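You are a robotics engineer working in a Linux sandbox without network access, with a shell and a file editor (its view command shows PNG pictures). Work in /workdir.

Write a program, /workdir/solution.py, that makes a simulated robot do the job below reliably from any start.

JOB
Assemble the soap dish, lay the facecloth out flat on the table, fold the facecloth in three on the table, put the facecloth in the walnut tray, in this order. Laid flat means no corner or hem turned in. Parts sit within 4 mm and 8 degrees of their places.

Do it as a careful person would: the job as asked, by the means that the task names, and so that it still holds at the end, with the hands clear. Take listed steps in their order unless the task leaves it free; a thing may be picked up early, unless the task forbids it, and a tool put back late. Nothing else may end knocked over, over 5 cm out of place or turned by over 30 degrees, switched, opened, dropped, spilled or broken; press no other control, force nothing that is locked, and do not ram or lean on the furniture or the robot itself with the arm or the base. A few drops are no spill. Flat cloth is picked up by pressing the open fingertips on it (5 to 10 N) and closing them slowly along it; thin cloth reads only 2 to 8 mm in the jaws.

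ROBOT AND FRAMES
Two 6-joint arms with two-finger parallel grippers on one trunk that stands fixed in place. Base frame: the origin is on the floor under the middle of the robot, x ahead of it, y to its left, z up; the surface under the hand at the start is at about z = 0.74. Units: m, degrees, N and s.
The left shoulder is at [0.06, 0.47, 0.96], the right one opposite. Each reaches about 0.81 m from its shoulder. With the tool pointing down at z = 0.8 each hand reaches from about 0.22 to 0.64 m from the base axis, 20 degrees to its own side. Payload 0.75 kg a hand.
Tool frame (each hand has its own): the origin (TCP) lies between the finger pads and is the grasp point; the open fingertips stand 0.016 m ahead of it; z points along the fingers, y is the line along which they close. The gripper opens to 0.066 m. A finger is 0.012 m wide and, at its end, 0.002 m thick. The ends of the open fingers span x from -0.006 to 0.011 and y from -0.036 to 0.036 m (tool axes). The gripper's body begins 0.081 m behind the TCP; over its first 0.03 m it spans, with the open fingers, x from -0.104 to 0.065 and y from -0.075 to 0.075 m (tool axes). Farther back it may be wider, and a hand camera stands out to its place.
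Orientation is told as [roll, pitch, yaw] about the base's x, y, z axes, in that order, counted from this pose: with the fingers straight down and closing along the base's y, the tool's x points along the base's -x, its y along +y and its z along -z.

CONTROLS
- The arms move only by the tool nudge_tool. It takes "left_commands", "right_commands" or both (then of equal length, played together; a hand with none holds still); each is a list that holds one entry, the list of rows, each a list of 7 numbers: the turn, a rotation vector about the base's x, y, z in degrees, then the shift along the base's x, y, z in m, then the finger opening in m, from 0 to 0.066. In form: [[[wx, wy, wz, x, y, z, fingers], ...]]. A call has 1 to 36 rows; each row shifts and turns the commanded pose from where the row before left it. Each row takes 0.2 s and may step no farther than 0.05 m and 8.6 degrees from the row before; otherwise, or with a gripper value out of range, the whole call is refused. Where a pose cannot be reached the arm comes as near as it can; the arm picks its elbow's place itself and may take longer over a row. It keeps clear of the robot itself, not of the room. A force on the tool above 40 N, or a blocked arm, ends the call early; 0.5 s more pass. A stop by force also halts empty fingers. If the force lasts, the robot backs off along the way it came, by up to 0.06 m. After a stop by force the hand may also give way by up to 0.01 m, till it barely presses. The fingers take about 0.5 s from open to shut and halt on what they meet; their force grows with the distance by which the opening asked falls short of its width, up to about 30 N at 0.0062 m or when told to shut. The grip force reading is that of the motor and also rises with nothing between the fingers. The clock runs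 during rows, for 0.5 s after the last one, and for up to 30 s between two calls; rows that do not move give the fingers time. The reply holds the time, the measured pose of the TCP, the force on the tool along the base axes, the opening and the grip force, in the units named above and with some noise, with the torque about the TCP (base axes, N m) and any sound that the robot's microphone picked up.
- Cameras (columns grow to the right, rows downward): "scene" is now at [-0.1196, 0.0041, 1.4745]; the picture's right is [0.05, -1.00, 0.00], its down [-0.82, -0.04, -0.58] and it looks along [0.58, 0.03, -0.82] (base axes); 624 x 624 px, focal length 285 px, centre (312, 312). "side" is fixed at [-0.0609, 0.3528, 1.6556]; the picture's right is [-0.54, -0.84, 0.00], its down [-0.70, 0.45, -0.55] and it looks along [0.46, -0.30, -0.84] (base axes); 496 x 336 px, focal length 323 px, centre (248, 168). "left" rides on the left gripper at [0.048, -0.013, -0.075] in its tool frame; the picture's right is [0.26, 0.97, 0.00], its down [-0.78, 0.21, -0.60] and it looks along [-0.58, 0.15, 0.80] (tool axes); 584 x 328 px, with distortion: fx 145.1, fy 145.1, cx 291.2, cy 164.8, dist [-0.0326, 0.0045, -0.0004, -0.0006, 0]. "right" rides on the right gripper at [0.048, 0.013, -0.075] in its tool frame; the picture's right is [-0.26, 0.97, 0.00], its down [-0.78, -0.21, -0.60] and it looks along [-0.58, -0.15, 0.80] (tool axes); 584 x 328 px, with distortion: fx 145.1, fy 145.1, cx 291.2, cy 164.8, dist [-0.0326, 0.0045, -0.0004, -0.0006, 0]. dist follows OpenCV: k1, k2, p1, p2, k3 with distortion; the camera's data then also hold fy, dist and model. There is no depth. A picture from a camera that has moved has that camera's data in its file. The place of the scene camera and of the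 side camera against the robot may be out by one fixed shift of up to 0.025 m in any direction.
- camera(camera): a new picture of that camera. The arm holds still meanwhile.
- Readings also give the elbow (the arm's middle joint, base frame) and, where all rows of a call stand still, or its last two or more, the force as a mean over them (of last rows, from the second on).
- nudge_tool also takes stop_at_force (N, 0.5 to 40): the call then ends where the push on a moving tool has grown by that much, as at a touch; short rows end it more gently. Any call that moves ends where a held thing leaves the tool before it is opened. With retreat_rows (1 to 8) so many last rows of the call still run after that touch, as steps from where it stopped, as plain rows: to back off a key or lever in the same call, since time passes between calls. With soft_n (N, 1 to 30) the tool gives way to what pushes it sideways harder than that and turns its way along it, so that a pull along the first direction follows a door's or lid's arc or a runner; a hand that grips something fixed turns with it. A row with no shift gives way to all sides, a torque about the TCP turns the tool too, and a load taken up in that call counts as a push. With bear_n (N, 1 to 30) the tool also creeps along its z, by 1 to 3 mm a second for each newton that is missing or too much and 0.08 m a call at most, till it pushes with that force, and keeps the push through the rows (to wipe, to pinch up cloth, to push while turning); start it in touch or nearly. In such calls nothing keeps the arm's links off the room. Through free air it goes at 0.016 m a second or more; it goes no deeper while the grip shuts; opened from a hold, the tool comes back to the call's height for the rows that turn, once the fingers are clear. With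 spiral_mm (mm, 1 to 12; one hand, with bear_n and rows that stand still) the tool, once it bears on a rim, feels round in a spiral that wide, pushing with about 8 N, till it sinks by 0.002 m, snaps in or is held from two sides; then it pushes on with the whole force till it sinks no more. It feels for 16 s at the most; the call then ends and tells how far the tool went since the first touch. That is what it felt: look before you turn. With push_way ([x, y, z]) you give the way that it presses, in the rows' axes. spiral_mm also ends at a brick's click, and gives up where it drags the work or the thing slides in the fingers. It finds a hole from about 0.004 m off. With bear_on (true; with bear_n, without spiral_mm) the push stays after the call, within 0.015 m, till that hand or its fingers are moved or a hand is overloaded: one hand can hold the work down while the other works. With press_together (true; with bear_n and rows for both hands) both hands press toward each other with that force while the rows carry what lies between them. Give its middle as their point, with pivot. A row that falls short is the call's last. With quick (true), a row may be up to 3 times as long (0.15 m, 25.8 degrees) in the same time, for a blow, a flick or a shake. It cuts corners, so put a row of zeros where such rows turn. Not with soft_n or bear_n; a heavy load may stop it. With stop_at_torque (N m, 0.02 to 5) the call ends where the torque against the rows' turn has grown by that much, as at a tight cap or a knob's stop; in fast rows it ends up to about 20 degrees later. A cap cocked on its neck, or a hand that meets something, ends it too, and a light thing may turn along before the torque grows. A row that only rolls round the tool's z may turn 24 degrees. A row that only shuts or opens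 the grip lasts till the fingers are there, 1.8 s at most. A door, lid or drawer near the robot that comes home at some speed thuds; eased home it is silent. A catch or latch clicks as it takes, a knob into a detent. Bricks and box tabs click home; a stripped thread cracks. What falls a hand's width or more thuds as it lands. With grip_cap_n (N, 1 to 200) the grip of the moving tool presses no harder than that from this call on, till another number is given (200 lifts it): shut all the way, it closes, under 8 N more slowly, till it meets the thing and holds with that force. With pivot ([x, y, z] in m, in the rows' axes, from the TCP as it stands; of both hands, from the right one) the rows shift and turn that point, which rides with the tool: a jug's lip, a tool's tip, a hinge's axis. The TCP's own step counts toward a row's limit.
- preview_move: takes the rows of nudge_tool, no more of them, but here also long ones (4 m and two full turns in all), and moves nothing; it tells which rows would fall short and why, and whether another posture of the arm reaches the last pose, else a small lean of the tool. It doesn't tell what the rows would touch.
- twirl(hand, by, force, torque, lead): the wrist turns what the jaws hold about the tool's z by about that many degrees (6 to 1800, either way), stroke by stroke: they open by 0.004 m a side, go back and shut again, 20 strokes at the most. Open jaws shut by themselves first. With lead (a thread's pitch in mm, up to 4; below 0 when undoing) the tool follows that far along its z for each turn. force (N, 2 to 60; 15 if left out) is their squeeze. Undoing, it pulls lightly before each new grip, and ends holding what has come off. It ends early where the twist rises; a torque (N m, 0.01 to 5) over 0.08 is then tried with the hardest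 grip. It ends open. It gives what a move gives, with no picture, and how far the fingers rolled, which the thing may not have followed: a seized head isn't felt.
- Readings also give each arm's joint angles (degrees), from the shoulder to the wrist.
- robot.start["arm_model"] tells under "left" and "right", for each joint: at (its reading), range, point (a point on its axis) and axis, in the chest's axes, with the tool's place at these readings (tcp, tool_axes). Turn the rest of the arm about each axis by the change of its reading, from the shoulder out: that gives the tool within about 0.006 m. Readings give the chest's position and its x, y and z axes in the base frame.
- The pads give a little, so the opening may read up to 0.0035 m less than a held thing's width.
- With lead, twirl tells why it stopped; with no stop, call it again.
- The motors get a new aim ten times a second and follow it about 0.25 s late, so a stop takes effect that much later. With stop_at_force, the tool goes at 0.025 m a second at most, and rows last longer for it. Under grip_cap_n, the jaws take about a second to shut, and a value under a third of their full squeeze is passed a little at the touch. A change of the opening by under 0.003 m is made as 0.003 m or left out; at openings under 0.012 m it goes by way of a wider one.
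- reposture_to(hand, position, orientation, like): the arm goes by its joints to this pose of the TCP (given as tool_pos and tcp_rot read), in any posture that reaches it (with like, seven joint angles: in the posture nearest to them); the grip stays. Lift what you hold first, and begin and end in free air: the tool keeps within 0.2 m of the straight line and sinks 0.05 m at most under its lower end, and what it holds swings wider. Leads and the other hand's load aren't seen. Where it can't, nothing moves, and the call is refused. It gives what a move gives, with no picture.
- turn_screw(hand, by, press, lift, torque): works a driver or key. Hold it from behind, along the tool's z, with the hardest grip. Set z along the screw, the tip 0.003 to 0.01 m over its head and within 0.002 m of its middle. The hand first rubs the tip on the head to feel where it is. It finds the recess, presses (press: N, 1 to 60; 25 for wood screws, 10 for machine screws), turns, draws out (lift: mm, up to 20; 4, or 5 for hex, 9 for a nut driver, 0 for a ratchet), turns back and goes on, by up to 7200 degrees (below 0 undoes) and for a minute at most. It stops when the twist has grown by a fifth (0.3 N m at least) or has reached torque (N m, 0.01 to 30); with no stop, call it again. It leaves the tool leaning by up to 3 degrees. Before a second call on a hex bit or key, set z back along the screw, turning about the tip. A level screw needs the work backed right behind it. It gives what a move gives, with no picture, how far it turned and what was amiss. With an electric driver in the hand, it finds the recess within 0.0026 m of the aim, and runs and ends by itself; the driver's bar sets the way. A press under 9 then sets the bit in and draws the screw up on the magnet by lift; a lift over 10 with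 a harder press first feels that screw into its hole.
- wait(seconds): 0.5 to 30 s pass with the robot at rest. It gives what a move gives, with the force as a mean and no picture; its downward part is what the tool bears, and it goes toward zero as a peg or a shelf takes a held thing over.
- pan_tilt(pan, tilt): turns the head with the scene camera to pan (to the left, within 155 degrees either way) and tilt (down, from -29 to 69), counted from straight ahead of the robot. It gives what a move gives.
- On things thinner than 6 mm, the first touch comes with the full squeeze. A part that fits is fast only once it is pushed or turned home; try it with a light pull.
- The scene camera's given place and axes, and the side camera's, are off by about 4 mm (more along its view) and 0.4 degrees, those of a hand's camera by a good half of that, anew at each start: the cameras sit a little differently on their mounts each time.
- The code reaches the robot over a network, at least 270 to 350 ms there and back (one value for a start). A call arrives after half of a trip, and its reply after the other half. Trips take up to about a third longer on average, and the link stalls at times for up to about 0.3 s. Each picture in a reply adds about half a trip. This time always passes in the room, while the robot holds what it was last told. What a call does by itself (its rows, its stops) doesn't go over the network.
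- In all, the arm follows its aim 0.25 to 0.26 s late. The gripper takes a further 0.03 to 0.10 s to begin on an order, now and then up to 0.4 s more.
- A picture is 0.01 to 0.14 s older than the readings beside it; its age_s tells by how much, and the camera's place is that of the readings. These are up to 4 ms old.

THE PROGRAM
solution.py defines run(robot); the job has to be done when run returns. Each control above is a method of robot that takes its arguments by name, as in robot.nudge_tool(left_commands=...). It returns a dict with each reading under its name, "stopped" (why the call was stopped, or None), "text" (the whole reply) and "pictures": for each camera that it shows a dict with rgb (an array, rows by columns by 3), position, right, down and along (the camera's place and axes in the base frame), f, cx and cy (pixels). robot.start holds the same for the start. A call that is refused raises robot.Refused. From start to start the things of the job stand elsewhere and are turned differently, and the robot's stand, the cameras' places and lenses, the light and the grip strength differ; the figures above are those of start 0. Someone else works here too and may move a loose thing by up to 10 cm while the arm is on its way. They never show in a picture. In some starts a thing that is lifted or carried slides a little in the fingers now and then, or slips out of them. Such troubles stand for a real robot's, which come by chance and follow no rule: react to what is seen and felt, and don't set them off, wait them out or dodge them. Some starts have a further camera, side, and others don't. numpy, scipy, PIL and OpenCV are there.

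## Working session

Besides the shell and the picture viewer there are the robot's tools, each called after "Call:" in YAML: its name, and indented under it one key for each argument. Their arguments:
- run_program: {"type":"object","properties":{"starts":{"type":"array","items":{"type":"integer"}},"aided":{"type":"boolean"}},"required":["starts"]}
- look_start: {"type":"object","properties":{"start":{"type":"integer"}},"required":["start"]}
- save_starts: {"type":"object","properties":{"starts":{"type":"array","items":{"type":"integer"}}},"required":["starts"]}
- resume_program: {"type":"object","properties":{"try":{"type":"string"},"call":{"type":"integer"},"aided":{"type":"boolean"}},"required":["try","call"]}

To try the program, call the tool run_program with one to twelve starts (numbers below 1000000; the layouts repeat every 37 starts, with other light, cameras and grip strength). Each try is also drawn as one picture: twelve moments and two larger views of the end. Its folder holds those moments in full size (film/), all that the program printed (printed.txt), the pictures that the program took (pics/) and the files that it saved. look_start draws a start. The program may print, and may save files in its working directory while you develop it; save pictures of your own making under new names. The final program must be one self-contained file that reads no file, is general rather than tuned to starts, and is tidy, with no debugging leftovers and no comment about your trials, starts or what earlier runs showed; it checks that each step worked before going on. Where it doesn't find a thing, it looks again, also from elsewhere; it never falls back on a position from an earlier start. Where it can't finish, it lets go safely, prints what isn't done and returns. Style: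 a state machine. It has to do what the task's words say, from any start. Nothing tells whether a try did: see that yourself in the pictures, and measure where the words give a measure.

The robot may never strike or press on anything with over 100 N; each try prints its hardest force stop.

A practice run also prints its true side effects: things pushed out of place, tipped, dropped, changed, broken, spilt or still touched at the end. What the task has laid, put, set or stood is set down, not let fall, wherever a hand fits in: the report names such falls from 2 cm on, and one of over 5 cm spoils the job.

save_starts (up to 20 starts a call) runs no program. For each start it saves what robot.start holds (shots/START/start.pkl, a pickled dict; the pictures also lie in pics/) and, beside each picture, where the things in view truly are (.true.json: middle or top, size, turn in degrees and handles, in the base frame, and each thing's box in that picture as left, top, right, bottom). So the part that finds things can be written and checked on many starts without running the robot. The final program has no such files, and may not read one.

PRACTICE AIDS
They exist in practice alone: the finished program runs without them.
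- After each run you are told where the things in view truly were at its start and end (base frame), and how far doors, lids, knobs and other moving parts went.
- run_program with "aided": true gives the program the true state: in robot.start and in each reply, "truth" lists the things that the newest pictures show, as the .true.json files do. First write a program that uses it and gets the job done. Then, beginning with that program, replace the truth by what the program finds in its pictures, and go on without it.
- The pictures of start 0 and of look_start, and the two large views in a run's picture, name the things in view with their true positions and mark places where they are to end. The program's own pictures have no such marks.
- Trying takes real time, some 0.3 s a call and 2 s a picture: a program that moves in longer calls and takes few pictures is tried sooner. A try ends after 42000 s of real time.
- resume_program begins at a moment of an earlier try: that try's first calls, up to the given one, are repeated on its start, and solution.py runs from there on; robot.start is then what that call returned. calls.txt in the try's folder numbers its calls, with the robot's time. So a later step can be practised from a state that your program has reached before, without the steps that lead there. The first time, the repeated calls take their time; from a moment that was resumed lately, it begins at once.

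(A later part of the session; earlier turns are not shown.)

View /workdir/runs/076_start645/film.png

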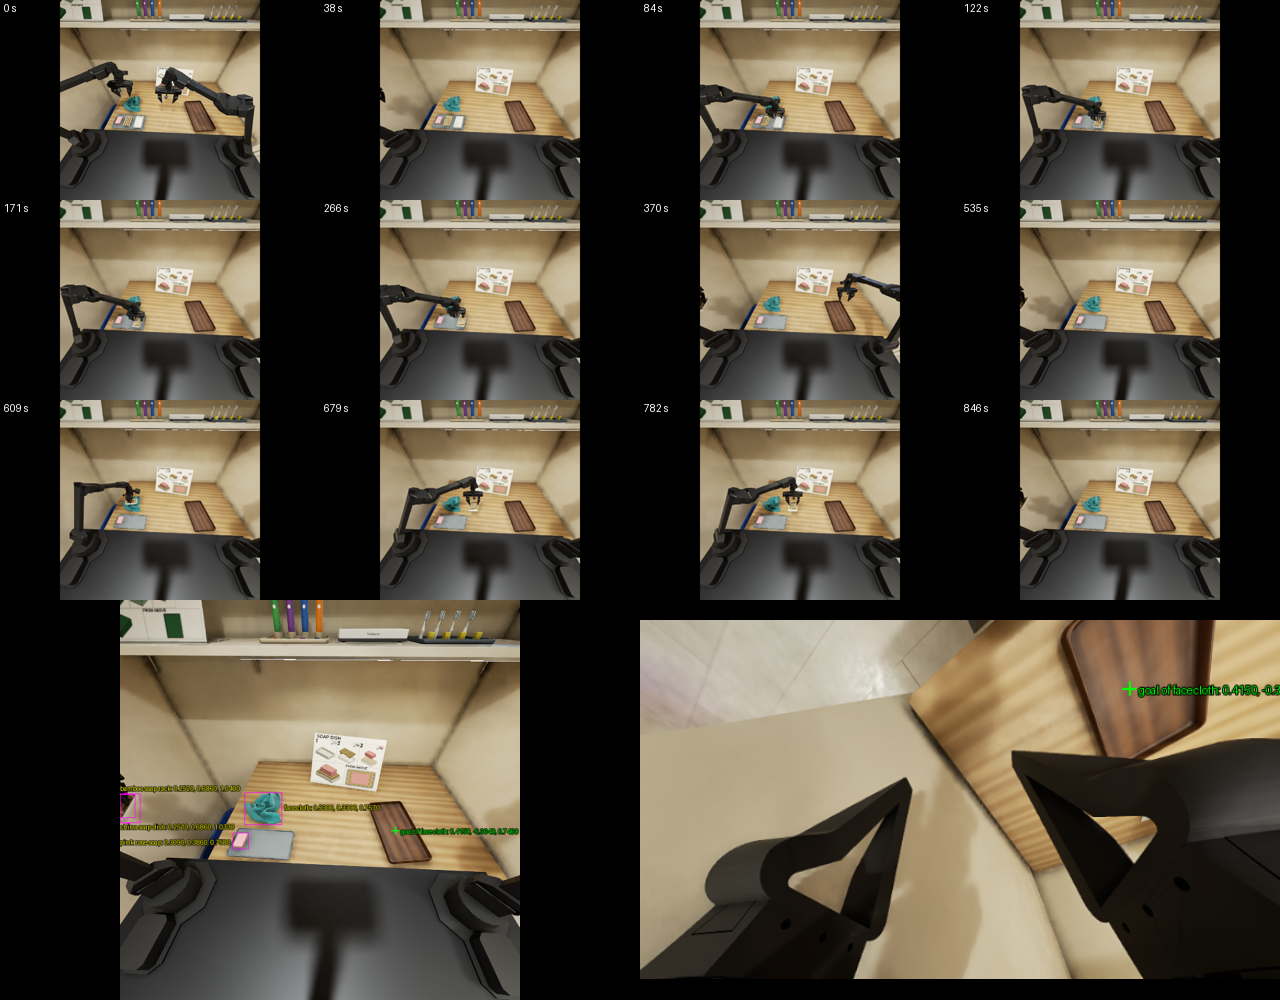

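```bash
cd /workdir && ls runs/076_start645 runs/076_start645/film; ls runs/076_start645/pics | head -80; cat runs/076_start645/printed.txt; head -90 runs/076_start645/calls.txt | cut -c1-260
```

```text
runs/076_start645:
calls.txt
film
film.png
pics
printed.txt
solution.py

runs/076_start645/film:
00_0s.png
01_38s.png
02_84s.png
03_122s.png
04_171s.png
05_266s.png
06_370s.png
07_535s.png
08_609s.png
09_679s.png
10_782s.png
11_846s.png
000_left.json
000_left.png
000_right.json
000_right.png
000_scene.json
000_scene.png
000_side.json
000_side.png
003_scene.json
003_scene.png
006_left.json
006_left.png
007_right.json
007_right.png
009_left.json
009_left.png
010_right.json
010_right.png
013_left.json
013_left.png
016_right.json
016_right.png
019_scene.json
019_scene.png
023_left.json
023_left.png
026_left.json
026_left.png
030_left.json
030_left.png
038_left.json
038_left.png
046_left.json
046_left.png
049_left.json
049_left.png
052_left.json
052_left.png
056_left.json
056_left.png
060_left.json
060_left.png
064_left.json
064_left.png
071_left.json
071_left.png
075_left.json
075_left.png
078_left.json
078_left.png
082_left.json
082_left.png
085_left.json
085_left.png
089_left.json
089_left.png
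095_left.json
095_left.png
098_left.json
098_left.png
102_left.json
102_left.png
111_left.json
111_left.png
114_left.json
114_left.png
118_left.json
118_left.png
121_left.json
121_left.png
125_left.json
125_left.png
134_left.json
134_left.png
137_left.json
137_left.png
141_left.json
141_left.png
144_left.json
144_left.png
Stopped: too many attempts to explore. Not done: assemble the soap dish; lay the facecloth flat; fold it in three; put it in the walnut tray; see that the soap dish is still assembled.
1 5.1 s nudge_tool
2 5.4 s camera
3 16.0 s nudge_tool
4 16.3 s camera
5 16.8 s camera
6 20.1 s nudge_tool
7 20.4 s camera
8 20.9 s camera
9 24.7 s nudge_tool
10 25.0 s camera
11 31.6 s nudge_tool
12 31.9 s camera
13 38.5 s nudge_tool
14 38.8 s camera
15 49.2 s nudge_tool
16 50.5 s wait
17 50.9 s camera
18 52.6 s nudge_tool
19 53.9 s wait
20 54.2 s camera
21 55.8 s nudge_tool
22 57.1 s wait
23 57.4 s camera
24 59.6 s nudge_tool
25 60.9 s wait
26 62.8 s nudge_tool
27 64.2 s nudge_tool
28 65.6 s wait
29 65.9 s camera
30 68.8 s nudge_tool
31 70.1 s wait
32 72.2 s nudge_tool
33 73.6 s nudge_tool
34 74.8 s nudge_tool
35 76.1 s wait
36 76.5 s camera
37 79.0 s nudge_tool
38 79.3 s camera
39 82.4 s nudge_tool
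40 83.8 s wait
41 84.1 s camera
42 85.9 s nudge_tool
43 87.2 s wait
44 87.5 s camera
45 89.3 s nudge_tool
46 90.7 s wait
47 91.0 s camera
48 93.4 s nudge_tool
49 94.7 s wait
50 95.0 s camera
51 97.5 s nudge_tool
52 98.8 s wait
53 100.7 s nudge_tool
54 102.3 s nudge_tool
55 103.7 s wait
56 104.0 s camera
57 106.8 s nudge_tool
58 108.2 s wait
59 108.5 s camera
60 110.1 s nudge_tool
61 111.4 s wait
62 111.8 s camera
63 113.4 s nudge_tool
64 114.7 s wait
65 114.9 s camera
66 116.6 s nudge_tool
67 117.9 s wait
68 118.2 s camera
69 121.6 s nudge_tool
70 123.0 s wait
71 123.3 s camera
72 125.5 s nudge_tool
73 126.9 s nudge_tool
74 128.0 s nudge_tool
75 129.3 s wait
76 129.6 s camera
77 131.4 s nudge_tool
78 132.7 s wait
79 133.0 s camera
80 135.2 s nudge_tool
81 136.5 s wait
82 136.8 s camera
83 139.7 s nudge_tool
84 141.0 s wait
85 142.6 s nudge_tool
86 144.7 s nudge_tool
87 146.2 s nudge_tool
88 147.4 s nudge_tool
89 148.7 s wait
90 149.0 s camera
```

```bash
cd /workdir && ls -la dev | head -120; wc -l dev/[a-i]_*.py; cat dev/join.py
```

```text
total 1412
drwxr-xr-x  3 agent agent   4096 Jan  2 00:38 .
drwxr-xr-x 10 agent agent   4096 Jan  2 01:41 ..
drwxr-xr-x  2 agent agent   4096 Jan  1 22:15 __pycache__
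-rw-r--r--  1 agent agent  10756 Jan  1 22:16 a_motion.py
-rw-r--r--  1 agent agent 608619 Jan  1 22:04 asm_cache.pkl
-rw-r--r--  1 agent agent  20606 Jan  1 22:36 b_vision.py
-rw-r--r--  1 agent agent  79253 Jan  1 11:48 baseline1.py.txt
-rw-r--r--  1 agent agent   6567 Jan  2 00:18 c_eyes.py
-rw-r--r--  1 agent agent    324 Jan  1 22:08 cache.py
-rw-r--r--  1 agent agent   7157 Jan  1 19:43 d_cloth.py
-rw-r--r--  1 agent agent   1675 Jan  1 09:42 dbg.py
-rw-r--r--  1 agent agent   4934 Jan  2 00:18 e_base.py
-rw-r--r--  1 agent agent    132 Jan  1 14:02 ed.py
-rw-r--r--  1 agent agent   4451 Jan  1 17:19 exp.py
-rw-r--r--  1 agent agent   9999 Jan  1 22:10 f_handle.py
-rw-r--r--  1 agent agent  12875 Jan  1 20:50 g_spread.py
-rw-r--r--  1 agent agent  14926 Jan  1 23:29 h_dish.py
-rw-r--r--  1 agent agent   6617 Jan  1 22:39 i_job.py
-rw-r--r--  1 agent agent    539 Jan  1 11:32 join.py
-rw-r--r--  1 agent agent  79253 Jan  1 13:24 last_joined.txt
-rw-r--r--  1 agent agent   4487 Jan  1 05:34 lib0.py
-rw-r--r--  1 agent agent  26939 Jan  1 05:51 poses.pkl
-rw-r--r--  1 agent agent   1122 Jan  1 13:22 replay.py
-rw-r--r--  1 agent agent   1621 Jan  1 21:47 rerun.py
-rw-r--r--  1 agent agent   1269 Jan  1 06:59 sheet.py
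-rw-r--r--  1 agent agent  26814 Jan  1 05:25 summary.txt
-rw-r--r--  1 agent agent    496 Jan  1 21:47 t_409.py
-rw-r--r--  1 agent agent    622 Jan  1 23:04 t_600.py
-rw-r--r--  1 agent agent    565 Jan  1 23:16 t_600b.py
-rw-r--r--  1 agent agent    674 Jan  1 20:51 t_asm.py
-rw-r--r--  1 agent agent   1356 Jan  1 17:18 t_blobs.py
-rw-r--r--  1 agent agent   1151 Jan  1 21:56 t_cache.py
-rw-r--r--  1 agent agent   1641 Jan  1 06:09 t_cal.py
-rw-r--r--  1 agent agent   1269 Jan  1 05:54 t_col.py
-rw-r--r--  1 agent agent   1414 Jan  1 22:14 t_con.py
-rw-r--r--  1 agent agent   1096 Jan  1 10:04 t_end.py
-rw-r--r--  1 agent agent   1026 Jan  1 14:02 t_ends.py
-rw-r--r--  1 agent agent   1377 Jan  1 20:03 t_final.py
-rw-r--r--  1 agent agent    802 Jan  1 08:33 t_find.py
-rw-r--r--  1 agent agent   1283 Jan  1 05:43 t_finger.py
-rw-r--r--  1 agent agent   2938 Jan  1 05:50 t_finger2.py
-rw-r--r--  1 agent agent   2086 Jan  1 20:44 t_first.py
-rw-r--r--  1 agent agent   2726 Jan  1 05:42 t_fit.py
-rw-r--r--  1 agent agent    947 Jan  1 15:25 t_flat.py
-rw-r--r--  1 agent agent   1015 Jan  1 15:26 t_flat2.py
-rw-r--r--  1 agent agent   1035 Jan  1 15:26 t_flat3.py
-rw-r--r--  1 agent agent    773 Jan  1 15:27 t_flat4.py
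-rw-r--r--  1 agent agent   1390 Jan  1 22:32 t_gain.py
-rw-r--r--  1 agent agent   1075 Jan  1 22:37 t_gain2.py
-rw-r--r--  1 agent agent    772 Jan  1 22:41 t_gain3.py
-rw-r--r--  1 agent agent    790 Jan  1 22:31 t_glare.py
-rw-r--r--  1 agent agent   1649 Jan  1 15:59 t_hang.py
-rw-r--r--  1 agent agent    845 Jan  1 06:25 t_heap.py
-rw-r--r--  1 agent agent   1892 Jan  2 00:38 t_hem.py
-rw-r--r--  1 agent agent    780 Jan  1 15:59 t_jump.py
-rw-r--r--  1 agent agent   1255 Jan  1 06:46 t_leaf.py
-rw-r--r--  1 agent agent   1335 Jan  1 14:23 t_margin.py
-rw-r--r--  1 agent agent   1014 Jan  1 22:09 t_mess.py
-rw-r--r--  1 agent agent    499 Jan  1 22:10 t_mess2.py
-rw-r--r--  1 agent agent   1970 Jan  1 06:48 t_out.py
-rw-r--r--  1 agent agent   1137 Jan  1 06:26 t_place.py
-rw-r--r--  1 agent agent   1851 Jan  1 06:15 t_plan.py
-rw-r--r--  1 agent agent    829 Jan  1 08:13 t_rack.py
-rw-r--r--  1 agent agent    192 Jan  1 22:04 t_re.py
-rw-r--r--  1 agent agent    449 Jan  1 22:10 t_reach.py
-rw-r--r--  1 agent agent    591 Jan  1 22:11 t_rec.py
-rw-r--r--  1 agent agent    579 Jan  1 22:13 t_rec2.py
-rw-r--r--  1 agent agent   1173 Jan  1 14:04 t_round.py
-rw-r--r--  1 agent agent    783 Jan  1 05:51 t_search.py
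-rw-r--r--  1 agent agent   1085 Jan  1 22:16 t_seq.py
-rw-r--r--  1 agent agent   2707 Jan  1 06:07 t_shape.py
-rw-r--r--  1 agent agent   1825 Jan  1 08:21 t_soap.py
-rw-r--r--  1 agent agent   1122 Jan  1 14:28 t_soapfit.py
-rw-r--r--  1 agent agent   1138 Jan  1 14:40 t_soapq.py
-rw-r--r--  1 agent agent   1468 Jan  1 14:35 t_soapvar.py
-rw-r--r--  1 agent agent   1400 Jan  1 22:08 t_stay.py
-rw-r--r--  1 agent agent   1003 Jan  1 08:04 t_things.py
-rw-r--r--  1 agent agent   1741 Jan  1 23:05 t_vote.py
-rw-r--r--  1 agent agent    692 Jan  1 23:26 t_vote2.py
-rw-r--r--  1 agent agent    920 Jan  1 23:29 t_vote3.py
-rw-r--r--  1 agent agent   1008 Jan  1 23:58 t_vote4.py
-rw-r--r--  1 agent agent   1977 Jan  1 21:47 t_white.py
-rw-r--r--  1 agent agent    658 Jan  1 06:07 t_x.py
-rw-r--r--  1 agent agent   1042 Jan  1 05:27 util.py
-rw-r--r--  1 agent agent  87219 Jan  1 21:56 v24.py.txt
-rw-r--r--  1 agent agent  86994 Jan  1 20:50 v36.py.txt
-rw-r--r--  1 agent agent    910 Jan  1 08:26 x_dish.py
-rw-r--r--  1 agent agent   1024 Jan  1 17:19 x_drop.py
-rw-r--r--  1 agent agent    804 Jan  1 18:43 x_force.py
-rw-r--r--  1 agent agent    271 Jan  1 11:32 x_full.py
-rw-r--r--  1 agent agent    481 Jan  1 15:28 x_res.py
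-rw-r--r--  1 agent agent    917 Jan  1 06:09 x_tour.py
  244 dev/a_motion.py
  400 dev/b_vision.py
  138 dev/c_eyes.py
  138 dev/d_cloth.py
  104 dev/e_base.py
  181 dev/f_handle.py
  222 dev/g_spread.py
  262 dev/h_dish.py
  157 dev/i_job.py
 1846 total
import glob,re,sys
out='''"""Assembles the soap dish, lays the facecloth flat, folds it in three and puts it in the walnut tray."""
'''
for f in sorted(glob.glob('/workdir/dev/[a-i]_*.py')):
    lines=[l for l in open(f).read().split('\n') if not l.endswith('# JOIN') and not l.endswith('# DEV')]
    out+='\n'.join(lines).strip('\n')+'\n\n\n'
out=re.sub(r'\n{4,}','\n\n\n',out).rstrip('\n')+'\n'
open(sys.argv[1] if len(sys.argv)>1 else '/workdir/solution.py','w').write(out); compile(out,'s','exec'); print(len(out.split('\n')),'lines')
```

```bash
cd /workdir && cat dev/h_dish.py dev/i_job.py
```

```text
from g_spread import *  # JOIN

# ---------------------------------------------------------------- the soap dish

FITTER = "left"
SEAT = {"dish": 0.0, "rack": 0.0055, "soap": 0.026}                 # each part's foot above the dish's foot
GRIP_DEPTHS = {"rack": (0.009, 0.007, 0.005), "soap": (0.015, 0.012, 0.009)}
TILT_DOUBT = {"dish": 0.2, "rack": 0.12, "soap": 0.25}              # how much better a tipped part has to fit
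LOOK_HEIGHTS = (0.035, 0.02, 0.05)                                  # of the fingertips over a part, tried in turn
LYING_FLAT = (0.006, 0.006, 5.0, 0.001, 0.4, 0.4)
LYING_ANYHOW = (0.006, 0.006, 5.0, 0.005, 6.0, 6.0)
ROUND_THE_RACK = (0.0003, 0.0006, 0.6)
AS_GRIPPED = (0.004, 0.002, 2.0, 0.002, 0.1, 0.1)
SLID = [(0, 0, 0), (0, 0, 0, -0.005), (0, 0, 0, 0, 0, 10), (0, 0, 0, 0, 0, -10), (0.008, 0, 0), (-0.008, 0, 0)]
NEARBY = [(0, 0, 0), (0.005, 0, 0), (-0.005, 0, 0), (0, 0.005, 0), (0, -0.005, 0)]
A_SLAT_AWAY = [(0, 0, 0), (0, Slats.PITCH, 0), (0, -Slats.PITCH, 0), (0.014, 0, 0), (-0.014, 0, 0)]
TIPPED = [(0, 0, 0), (0, 0.003, 0, 0.006, 13, 0), (0, -0.003, 0, 0.006, -13, 0),
          (0, 0, 0, 0.006, 0, 7), (0, 0, 0, 0.006, 0, -7)]


def match(view, guess, spread, spans=(8, 6, 4, 2)):
    """Fits a part to a hand's picture: (how well its visible outline is met, Thing)."""
    share, thing, _ = refine(view, guess, spread, spans)
    return min(share / max(view.in_sight(thing), 0.25), 1.0), thing


def best_match(view, likely, spread, unlikely, doubt):
    """The best fit from likely guesses, or from unlikely ones, which may lie anyhow, if it is better by `doubt`."""
    loose = [match(view, guess, LYING_ANYHOW) for guess in unlikely]
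    fits = [match(view, guess, spread) for guess in likely] + [(quality - doubt, part) for quality, part in loose]
    return max(fits, key=lambda found: found[0])


class DishWork(Handler):
    """Finds the parts of the soap dish from close above and sets one on the other."""

    def covering(self, name):
        """The later parts that lie on this one."""
        later = PARTS[PARTS.index(name) + 1:]
        return [self.things[n] for n in later if self.things[name].distance(self.things[n].foot) < 0.01]

    def pile(self, name):
        return [self.things[name]] + self.covering(name)

    def level_under(self, part):
        """The height at which a part would lie flat where it is."""
        dish = self.things["dish"]
        if part.name != "dish" and dish.distance(part.foot) < -0.015:
            return dish.foot[2] + SEAT[part.name]
        return TRAY_FLOOR if self.things["grey tray"].distance(part.foot) < 0 else TABLE

    def rack_is_in(self):
        """Whether the rack lies level at the height that it has only between the walls of the dish."""
        dish, rack = self.things["dish"], self.things["rack"]
        too_high = rack.foot[2] - dish.foot[2] - SEAT["rack"]
        return dish.distance(rack.foot) < -0.015 and rack.tilt < 2.5 and abs(too_high) < 0.0045

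    def dish_round_rack(self, view):
        """The dish, slid along the rack that sits in it to where both ends of its rim show as white bands."""
        rack, size = self.things["rack"].level(self.things["dish"].foot[2]), SHAPES["dish"].size
        shifts = np.linspace(-0.009, 0.009, 37)
        bands = 0.0
        for end in (size[0] / 2 - 0.002) * np.array([1, -1]):
            rim = np.stack(np.broadcast_arrays(end + shifts[:, None], np.linspace(-0.02, 0.02, 21), size[2]), -1)
            blue = np.log(12 + view.sample(view.rgb, view.pixels(rack.foot + rim @ rack.axes.T))[..., 2].mean(1))
            bands = bands + np.maximum(blue[6:-6] - np.maximum(blue[:-12], blue[12:]), 0)
        self.dev_bands = bands  # DEV
        return Thing("dish", rack.foot + shifts[6 + np.argmax(bands)] * rack.axes[:, 0], rack.axes)

    def recognise(self, view, name):
        """The part as a hand's picture shows it, or None."""
        known = self.things[name]
        bare = view.without(*self.covering(name))
        doubt = 0.3 if name == "rack" and self.covering(name) else TILT_DOUBT[name]
        if name == "dish" and self.rack_is_in():
            quality, part = match(bare, self.dish_round_rack(view), ROUND_THE_RACK, (2, 2))
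            print("      dish round rack %s yaw %.1f quality %.2f" % ((part.foot * 1000).round(1), part.yaw, quality))  # DEV
            if quality > 0.3:
                return part.level(known.foot[2])
        quality, part = match(bare, known.level(self.level_under(known)), LYING_FLAT)
        if quality < 0.9:
            guesses = [known, search(bare, name, known.foot[2], known.foot, 0.12)[1]]
            guesses += [Thing(name, upper.foot, upper.axes) for upper in self.covering(name)[:1]]
            guesses = [guess.level(self.level_under(guess)) for guess in guesses]
            quality, part = best_match(bare, [guess.moved(by) for guess in guesses for by in NEARBY], LYING_FLAT,
                                       [guess.moved(by) for guess in guesses for by in TIPPED], doubt)
        if quality < 0.8:
            guesses = [part.shifted(by) for by in A_SLAT_AWAY]
            quality, part = best_match(bare, [guess.level(self.level_under(guess)) for guess in guesses], LYING_FLAT,
                                       guesses, doubt)
        print("      %s %s yaw %.1f tilt %.1f quality %.2f" % (name, (part.foot * 1000).round(1), part.yaw, part.tilt, quality))  # DEV
        return part if quality > 0.55 else None

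    def examine(self, name, clearance):
        """Looks from close above at a part and at what lies on it; whether all of that was recognised."""
        for _ in range(3):
            known, pile = self.things[name], self.pile(name)
            height = max(max(part.top[2] for part in pile) + clearance, TABLE + 0.065)
            self.travel({FITTER: tips_at(FITTER, at(known.foot, height), known.yaw)}, jaw=OPEN, settle=True)
            view = self.eyes.look(FITTER)
            for part in pile[::-1]:
                found = self.recognise(view, part.name)
                if found is None:
                    return False
                self.things[part.name] = found
            if np.linalg.norm(found.foot - known.foot) < 0.015 and abs(wrap(found.yaw - known.yaw, 180)) < 12:
                return True
        return False

    def look_for(self, pile, camera):
        """Looks from afar for parts that lay on each other; those below are taken to be under the top one."""
        self.travel({FITTER: ASIDE[FITTER] if camera == "scene" else viewpoint(FITTER, pile[0].foot, 0.28, 0, 12)})
        view = self.eyes.look(camera)
        self.track(view, "grey tray")
        for count in range(len(pile), 0, -1):
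            top = pile[count - 1]
            found = find(view, top.name, top.foot, 0.2, self.level_under(top), sure=count < len(pile))
            print("      looked for", top.name, camera, found and found.foot)  # DEV
            if found:
                for part in pile[:count]:
                    self.things[part.name] = Thing(part.name, at(found.foot, part.foot[2]), found.axes)

    def locate(self, name):
        """Examines a part, and looks for it from farther off if it isn't where it was; whether it was found."""
        pile = self.pile(name)
        for clearance, camera in zip(LOOK_HEIGHTS, (FITTER, "scene")):
            if self.examine(name, clearance):
                return True
            self.look_for(pile, camera)
        return self.examine(name, LOOK_HEIGHTS[-1])

    def seat(self, name):
        """Where a part belongs."""
        dish, rack = self.things["dish"], self.things["rack"]
        middle = dish.foot if name == "rack" else between(dish.foot, rack.foot, 0.5)
        return Thing(name, at(middle, dish.foot[2] + SEAT[name]), rot_z(dish.yaw))

    def seated(self, name, within):
        """Whether a part sits in its place, so near to the middle of each part under it."""
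        part, seat = self.things[name], self.seat(name)
        if name == "rack":
            return self.rack_is_in() and np.linalg.norm((part.foot - seat.foot)[:2]) < within
        off = max(np.linalg.norm((part.foot - self.things[under].foot)[:2]) for under in ("rack", "dish"))
        return off < within and part.tilt < 3 and abs(wrap(part.yaw - seat.yaw, 180)) < 5

    def grip_pose(self, name):
        """The fingers across a part, as deep and as near its middle as its neighbours leave room for."""
        part = self.things[name]
        tool = part.axes @ pointing(wrap(heading(part.axes[:, 0]) - part.yaw))
        if not reachable(FITTER, part.top, tool):
            tool = reaching(FITTER, part.top, part.yaw)
        poses = [(part.top + part.axes @ [along, 0, -depth] - tool @ PAD, tool)
                 for along in (0, 0.008, -0.008, 0.016, -0.016) for depth in GRIP_DEPTHS[name]]
        return next((pose for pose in poses if self.fits(*pose, OPEN, {name, "grey tray"}, 0.001)), poses[2])

    def take(self, name):
        """Grips a part that has just been examined, after a closer look; whether it is in the fingers."""
        for _ in range(3):
            position, tool = self.grip_pose(name)
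            self.arms.go({FITTER: (position - 0.016 * tool[:, 2], tool)}, step=0.012, settle=True)
            found = self.recognise(self.eyes.look(FITTER), name)
            off = np.linalg.norm(found.foot - self.things[name].foot) if found else np.inf
            if off > 0.012:
                return False
            self.things[name] = found
            if off < 0.005:
                break
        self.arms.go({FITTER: self.grip_pose(name)}, step=0.008, ease=2, settle=True)
        print("      off", ((self.arms.position(FITTER) - self.grip_pose(name)[0]) * 1000).round(1))  # DEV
        self.arms.jaws([FITTER], 0.0, 2)
        self.in_hand = found.within(*self.arms.pose(FITTER))
        return self.grips(name)

    def grips(self, name):
        return abs(self.arms.width(FITTER) + 0.002 - SHAPES[name].size[1]) < 0.005

    def bring(self, goal, step=0.01, ease=3):
        """Moves the part in the hand to a pose and sees how it is held; the picture, or None if the part is lost."""
        held = self.in_hand
        tool = goal.axes @ rot_z(wrap(heading(held.axes[:, 0]) + 180 - held.yaw)) @ held.axes.T
        if not reachable(FITTER, goal.foot - tool @ held.foot, tool):
            tool = reaching(FITTER, goal.foot - tool @ held.foot, yaw_of(tool))
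        position = goal.foot - tool @ held.foot
        self.arms.go({FITTER: (position, tool)}, step=step, twist=3.0, ease=ease, settle=True, free=ease == 1)
        pose = self.arms.pose(FITTER)
        part = self.things[held.name] = held.out_of(*pose)
        if not self.grips(held.name):
            print("      lost:", self.arms.reply["stopped"], self.arms.width(FITTER))  # DEV
            self.things[held.name] = part.level(self.level_under(part))
            return None
        view = self.eyes.look(FITTER)
        quality, part = best_match(view, [part], AS_GRIPPED, [part.moved(by) for by in SLID], 0.08)
        print("      off", ((part.foot - goal.foot) * 1000).round(1), "held", (part.within(*pose).foot * 1000).round(1), "tilt %.1f q %.2f" % (part.tilt, quality))  # DEV
        if quality > 0.55:
            self.things[held.name], self.in_hand = part, part.within(*pose)
        return view

    def way_in(self, name):
        """The poses by which a part comes down into its seat.

        The rack goes in with one side low, slides till that side meets the wall of the dish, and is then levelled."""
        seat = self.seat(name)
        rim = self.things["dish"].top[2] - seat.foot[2]
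        tips = self.tips(FITTER)[2] - self.things[name].foot[2]
        stages = {"rack": [(0.004, rim + 0.016, 10), (0.004, rim + 0.009, 10), (0.004, rim, 10),
                           (-0.002, rim - 0.001, 10), (-0.002, max(rim + 0.002 - tips, 0.0), 0)],
                  "soap": [(0, up, 0) for up in (0.015, 0.009, 0.004, 0.0)]}[name]
        return [Thing(name, [0, aside, up], turn([roll, 0, 0])).out_of(seat.foot, seat.axes)
                for aside, up, roll in stages]

    def dish_stays(self, view, name):
        """Whether the dish is still under the part in the hand, as far as a picture can tell."""
        view = view.without(*{self.things[name], *self.covering("dish")})
        dish = self.things["dish"]
        share, found, _ = refine(view, dish, LYING_FLAT)
        print("      dish again", ((found.foot - dish.foot) * 1000).round(1), "%.2f of %.2f" % (share, view.in_sight(dish)))  # DEV
        met = share > 0.65 * view.in_sight(dish) and np.linalg.norm(found.foot - dish.foot) < 0.0035
        return met or view.in_sight(dish) < 0.1

    def lower(self, name):
        """Brings the part in the hand down into its seat, anew if it ends beside it; False if the dish has gone."""
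        for attempt in range(3):
            for stage, goal in enumerate(self.way_in(name)):
                view = self.bring(goal) if stage else self.bring(goal, 0.015, 1)
                if view is None:
                    return True
                if stage == 1 and not self.dish_stays(view, name):
                    return False
            off = (self.things[name].foot - goal.foot) @ goal.axes
            if np.linalg.norm(off[:2] * [1, name == "soap"]) < 0.0017 + 0.0004 * attempt:
                break
        return True

    def move_over(self, goal, height):
        """Lifts the part in the hand to a height and lowers it from there to a pose."""
        lifted = [Thing(part.name, at(part.foot, height), part.axes) for part in (self.things[goal.name], goal)]
        return all(self.bring(stop, 0.012, 1) for stop in lifted + [goal.moved([0, 0, 0, 0.002])])

    def release(self):
        self.arms.jaws([FITTER], OPEN, 3)
        position, tool = self.arms.pose(FITTER)
        self.arms.go({FITTER: (position + 0.035 * UP, tool)}, step=0.012)

    def put(self, name):
        """Takes a part that has just been examined and sets it in its seat, or back if the dish has been moved."""
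        gone = False
        if self.take(name):
            origin, height = self.things[name], self.way_in(name)[0].foot[2]
            gone = self.bring(Thing(name, at(origin.foot, height), origin.axes), 0.012, 1) and not self.lower(name)
            if gone:
                self.move_over(origin, height)
        self.release()
        if gone:
            self.look_for(self.pile("dish"), FITTER)

    def take_off_soap(self):
        """Lays the soap, just examined, on the end of the grey tray that is farther from the dish."""
        if self.take("soap"):
            soap, tray = self.things["soap"], self.things["grey tray"]
            spot = max((tray.foot + y * tray.axes[:, 1] for y in (0.1, -0.1)), key=self.things["dish"].distance)
            self.move_over(Thing("soap", at(spot, TRAY_FLOOR), rot_z(soap.yaw)), soap.foot[2] + 0.02)
        self.release()
from h_dish import *  # JOIN

# ---------------------------------------------------------------- the job as a state machine

STEPS = ("assemble the soap dish", "lay the facecloth flat", "fold it in three", "put it in the walnut tray",
         "see that the soap dish is still assembled")
CORNER_HANDS = ("left", "left", "right", "right")


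def measures(corners, lengths, widths):
    """Whether a rectangle's left and right side lie in one range, and its far and near side in another."""
    return bool(corners) and all(low < side < high for side, (low, high) in zip(sides(corners), (lengths, widths) * 2))


class Job(DishWork, ClothWork):
    """Each state looks whether the step before it worked, acts on what it sees and names the next state."""
    MOST_VISITS = {"explore": 6, "assemble": 18, "flatten": 25, "fold_near": 8, "fold_far": 12, "put_away": 10,
                   "check": 10}

    def __init__(self, robot):
        super().__init__(robot)
        self.visits = dict.fromkeys(self.MOST_VISITS, 0)
        self.assembled = self.hung = False
        self.cloth_steps = 0
        self.puts = dict.fromkeys(PARTS, 0)
        self.nearly_flat = 0
        self.corners = None
        self.share_open = 0.0
        self.doubtful = np.zeros((1, 2))        # corners by which the cloth is better not lifted next

    def left_to_do(self):
        return STEPS[:not self.assembled] + STEPS[1 + self.cloth_steps:]

    def run(self, state="explore"):
        while state != "finished":
            self.visits[state] += 1
            if self.visits[state] > self.MOST_VISITS[state]:
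                raise GiveUp("too many attempts to " + state.replace("_", " "))
            try:
                state = getattr(self, state)()
            except (self.arms.robot.Refused, ValueError, cv2.error) as trouble:
                print("Beginning the step anew after:", trouble)
                self.free_hands()

    def free_hands(self):
        """Sets down whatever a hand still holds and takes both hands away."""
        for hand in HANDS:
            if self.arms.jaw[hand] == 0 and self.holds(hand):
                position, tool = self.arms.pose(hand)
                self.arms.go({hand: (at(position, LOW + FINGERTIP), tool)}, step=0.012, free=False, stop_at_force=12)
        self.let_go(HANDS, OPEN)
        self.travel(ASIDE)

    def explore(self):
        known = self.things, dict(self.eyes.mounts), self.arms.offsets
        if self.survey():
            return "assemble"
        self.things, self.eyes.mounts, self.arms.offsets = known
        return "assemble" if self.things else "explore"

    def in_place(self, name):
        """Whether a part sits well enough: at first better than asked, to allow for the error of seeing it."""
        settled = self.assembled or self.covering(name)
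        return self.seated(name, 0.004 if settled else 0.003 + 0.0003 * min(self.puts[name] // 2, 3))

    def assemble(self):
        if not self.locate("dish"):
            return "explore"
        for name in ("rack", "soap"):
            if not (self.in_place(name) or self.locate(name)):
                return "explore"
            if not self.in_place(name):
                self.assembled = False
                if self.covering(name):
                    self.take_off_soap()
                else:
                    self.puts[name] += 1
                    self.put(name)
                return "assemble"
        self.assembled = True
        self.travel(ASIDE)
        return "finished" if self.cloth_steps == 3 else "flatten"

    def lies_flat(self, outline):
        """Whether the cloth, hung out and laid down, lies flat within reach; each near miss asks a little less."""
        if not (self.hung and self.corners and self.room(outline.points).min() > 0
                and all(self.pinch_pose(hand, tip)[0] < 4 for hand, tip in zip(CORNER_HANDS, self.corners))):
            return False
        flaw = outline.flaw(self.corners)
        print("   flaw %.2f" % flaw)  # DEV
        self.nearly_flat += flaw < 2.5
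        return flaw < 1 + 0.25 * max(self.nearly_flat - 2, 0)

    def flatten(self):
        self.cloth_steps = 0
        outline = self.look_at_cloth()
        if outline is None:
            return "flatten"
        self.corners = outline.rectangle(0)
        if self.lies_flat(outline):
            self.cloth_steps = 1
            return "fold_near"
        share = outline.area / (LONG * SHORT)
        cost, pair = self.best_pair(outline, self.doubtful)
        self.hung = cost < 5 and self.misses < 3
        if self.hung:
            print("   spread %.1f" % cost, *[t.place for t in pair.values()])  # DEV
            self.doubtful = self.spread(pair)
        else:
            self.loosen(outline, hang=not self.misses and share < min(self.share_open + 0.05, 0.45))
        self.share_open = share
        return "flatten"

    def fold_near(self):
        near_left, far_left, far_right, near_right = self.corners
        self.fold((near_left, near_right), (far_left, far_right), 0.645, TABLE + 0.006)
        return "fold_far"

    def fold_far(self):
        outline = self.look_at_cloth()
        corners = outline and outline.rectangle(0)
        if not corners:
            return "flatten"
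        near_left, far_left, far_right, near_right = corners
        if not measures(corners, (0.6 * LONG, 0.73 * LONG), (SHORT - 0.02, SHORT + 0.02)):
            self.doubtful = np.array([near_left.place, near_right.place])
            return "flatten"
        self.fold((far_left, far_right), (near_left, near_right), 0.965, TABLE + 0.014)
        return "put_away"

    def put_away(self):
        outline = self.look_at_cloth(TABLE + STRIP_THICKNESS)
        if outline is None or not outline.folded_in_three():
            return "fold_far"
        self.cloth_steps = 2
        return "check" if self.stow(outline.strip()[0]) else "flatten"

    def check(self):
        outline = self.look_at_cloth(TRAY_FLOOR + STRIP_THICKNESS)
        if outline is None or not outline.folded_in_three(0.015):
            return "flatten"
        if self.things["walnut tray"].distance(outline.points).max() > 0.008:
            return "check" if self.stow(outline.strip()[0]) else "flatten"
        if self.slipped and self.visits["check"] < 4:
            return "flatten"
        self.cloth_steps = 3
        return "assemble"


def run(robot):
    job = Job(robot)
    try:
        job.run()
        print("The job is done.")
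    except GiveUp as reason:
        job.free_hands()
        print("Stopped: %s. Not done: %s." % (reason, "; ".join(job.left_to_do())))
```

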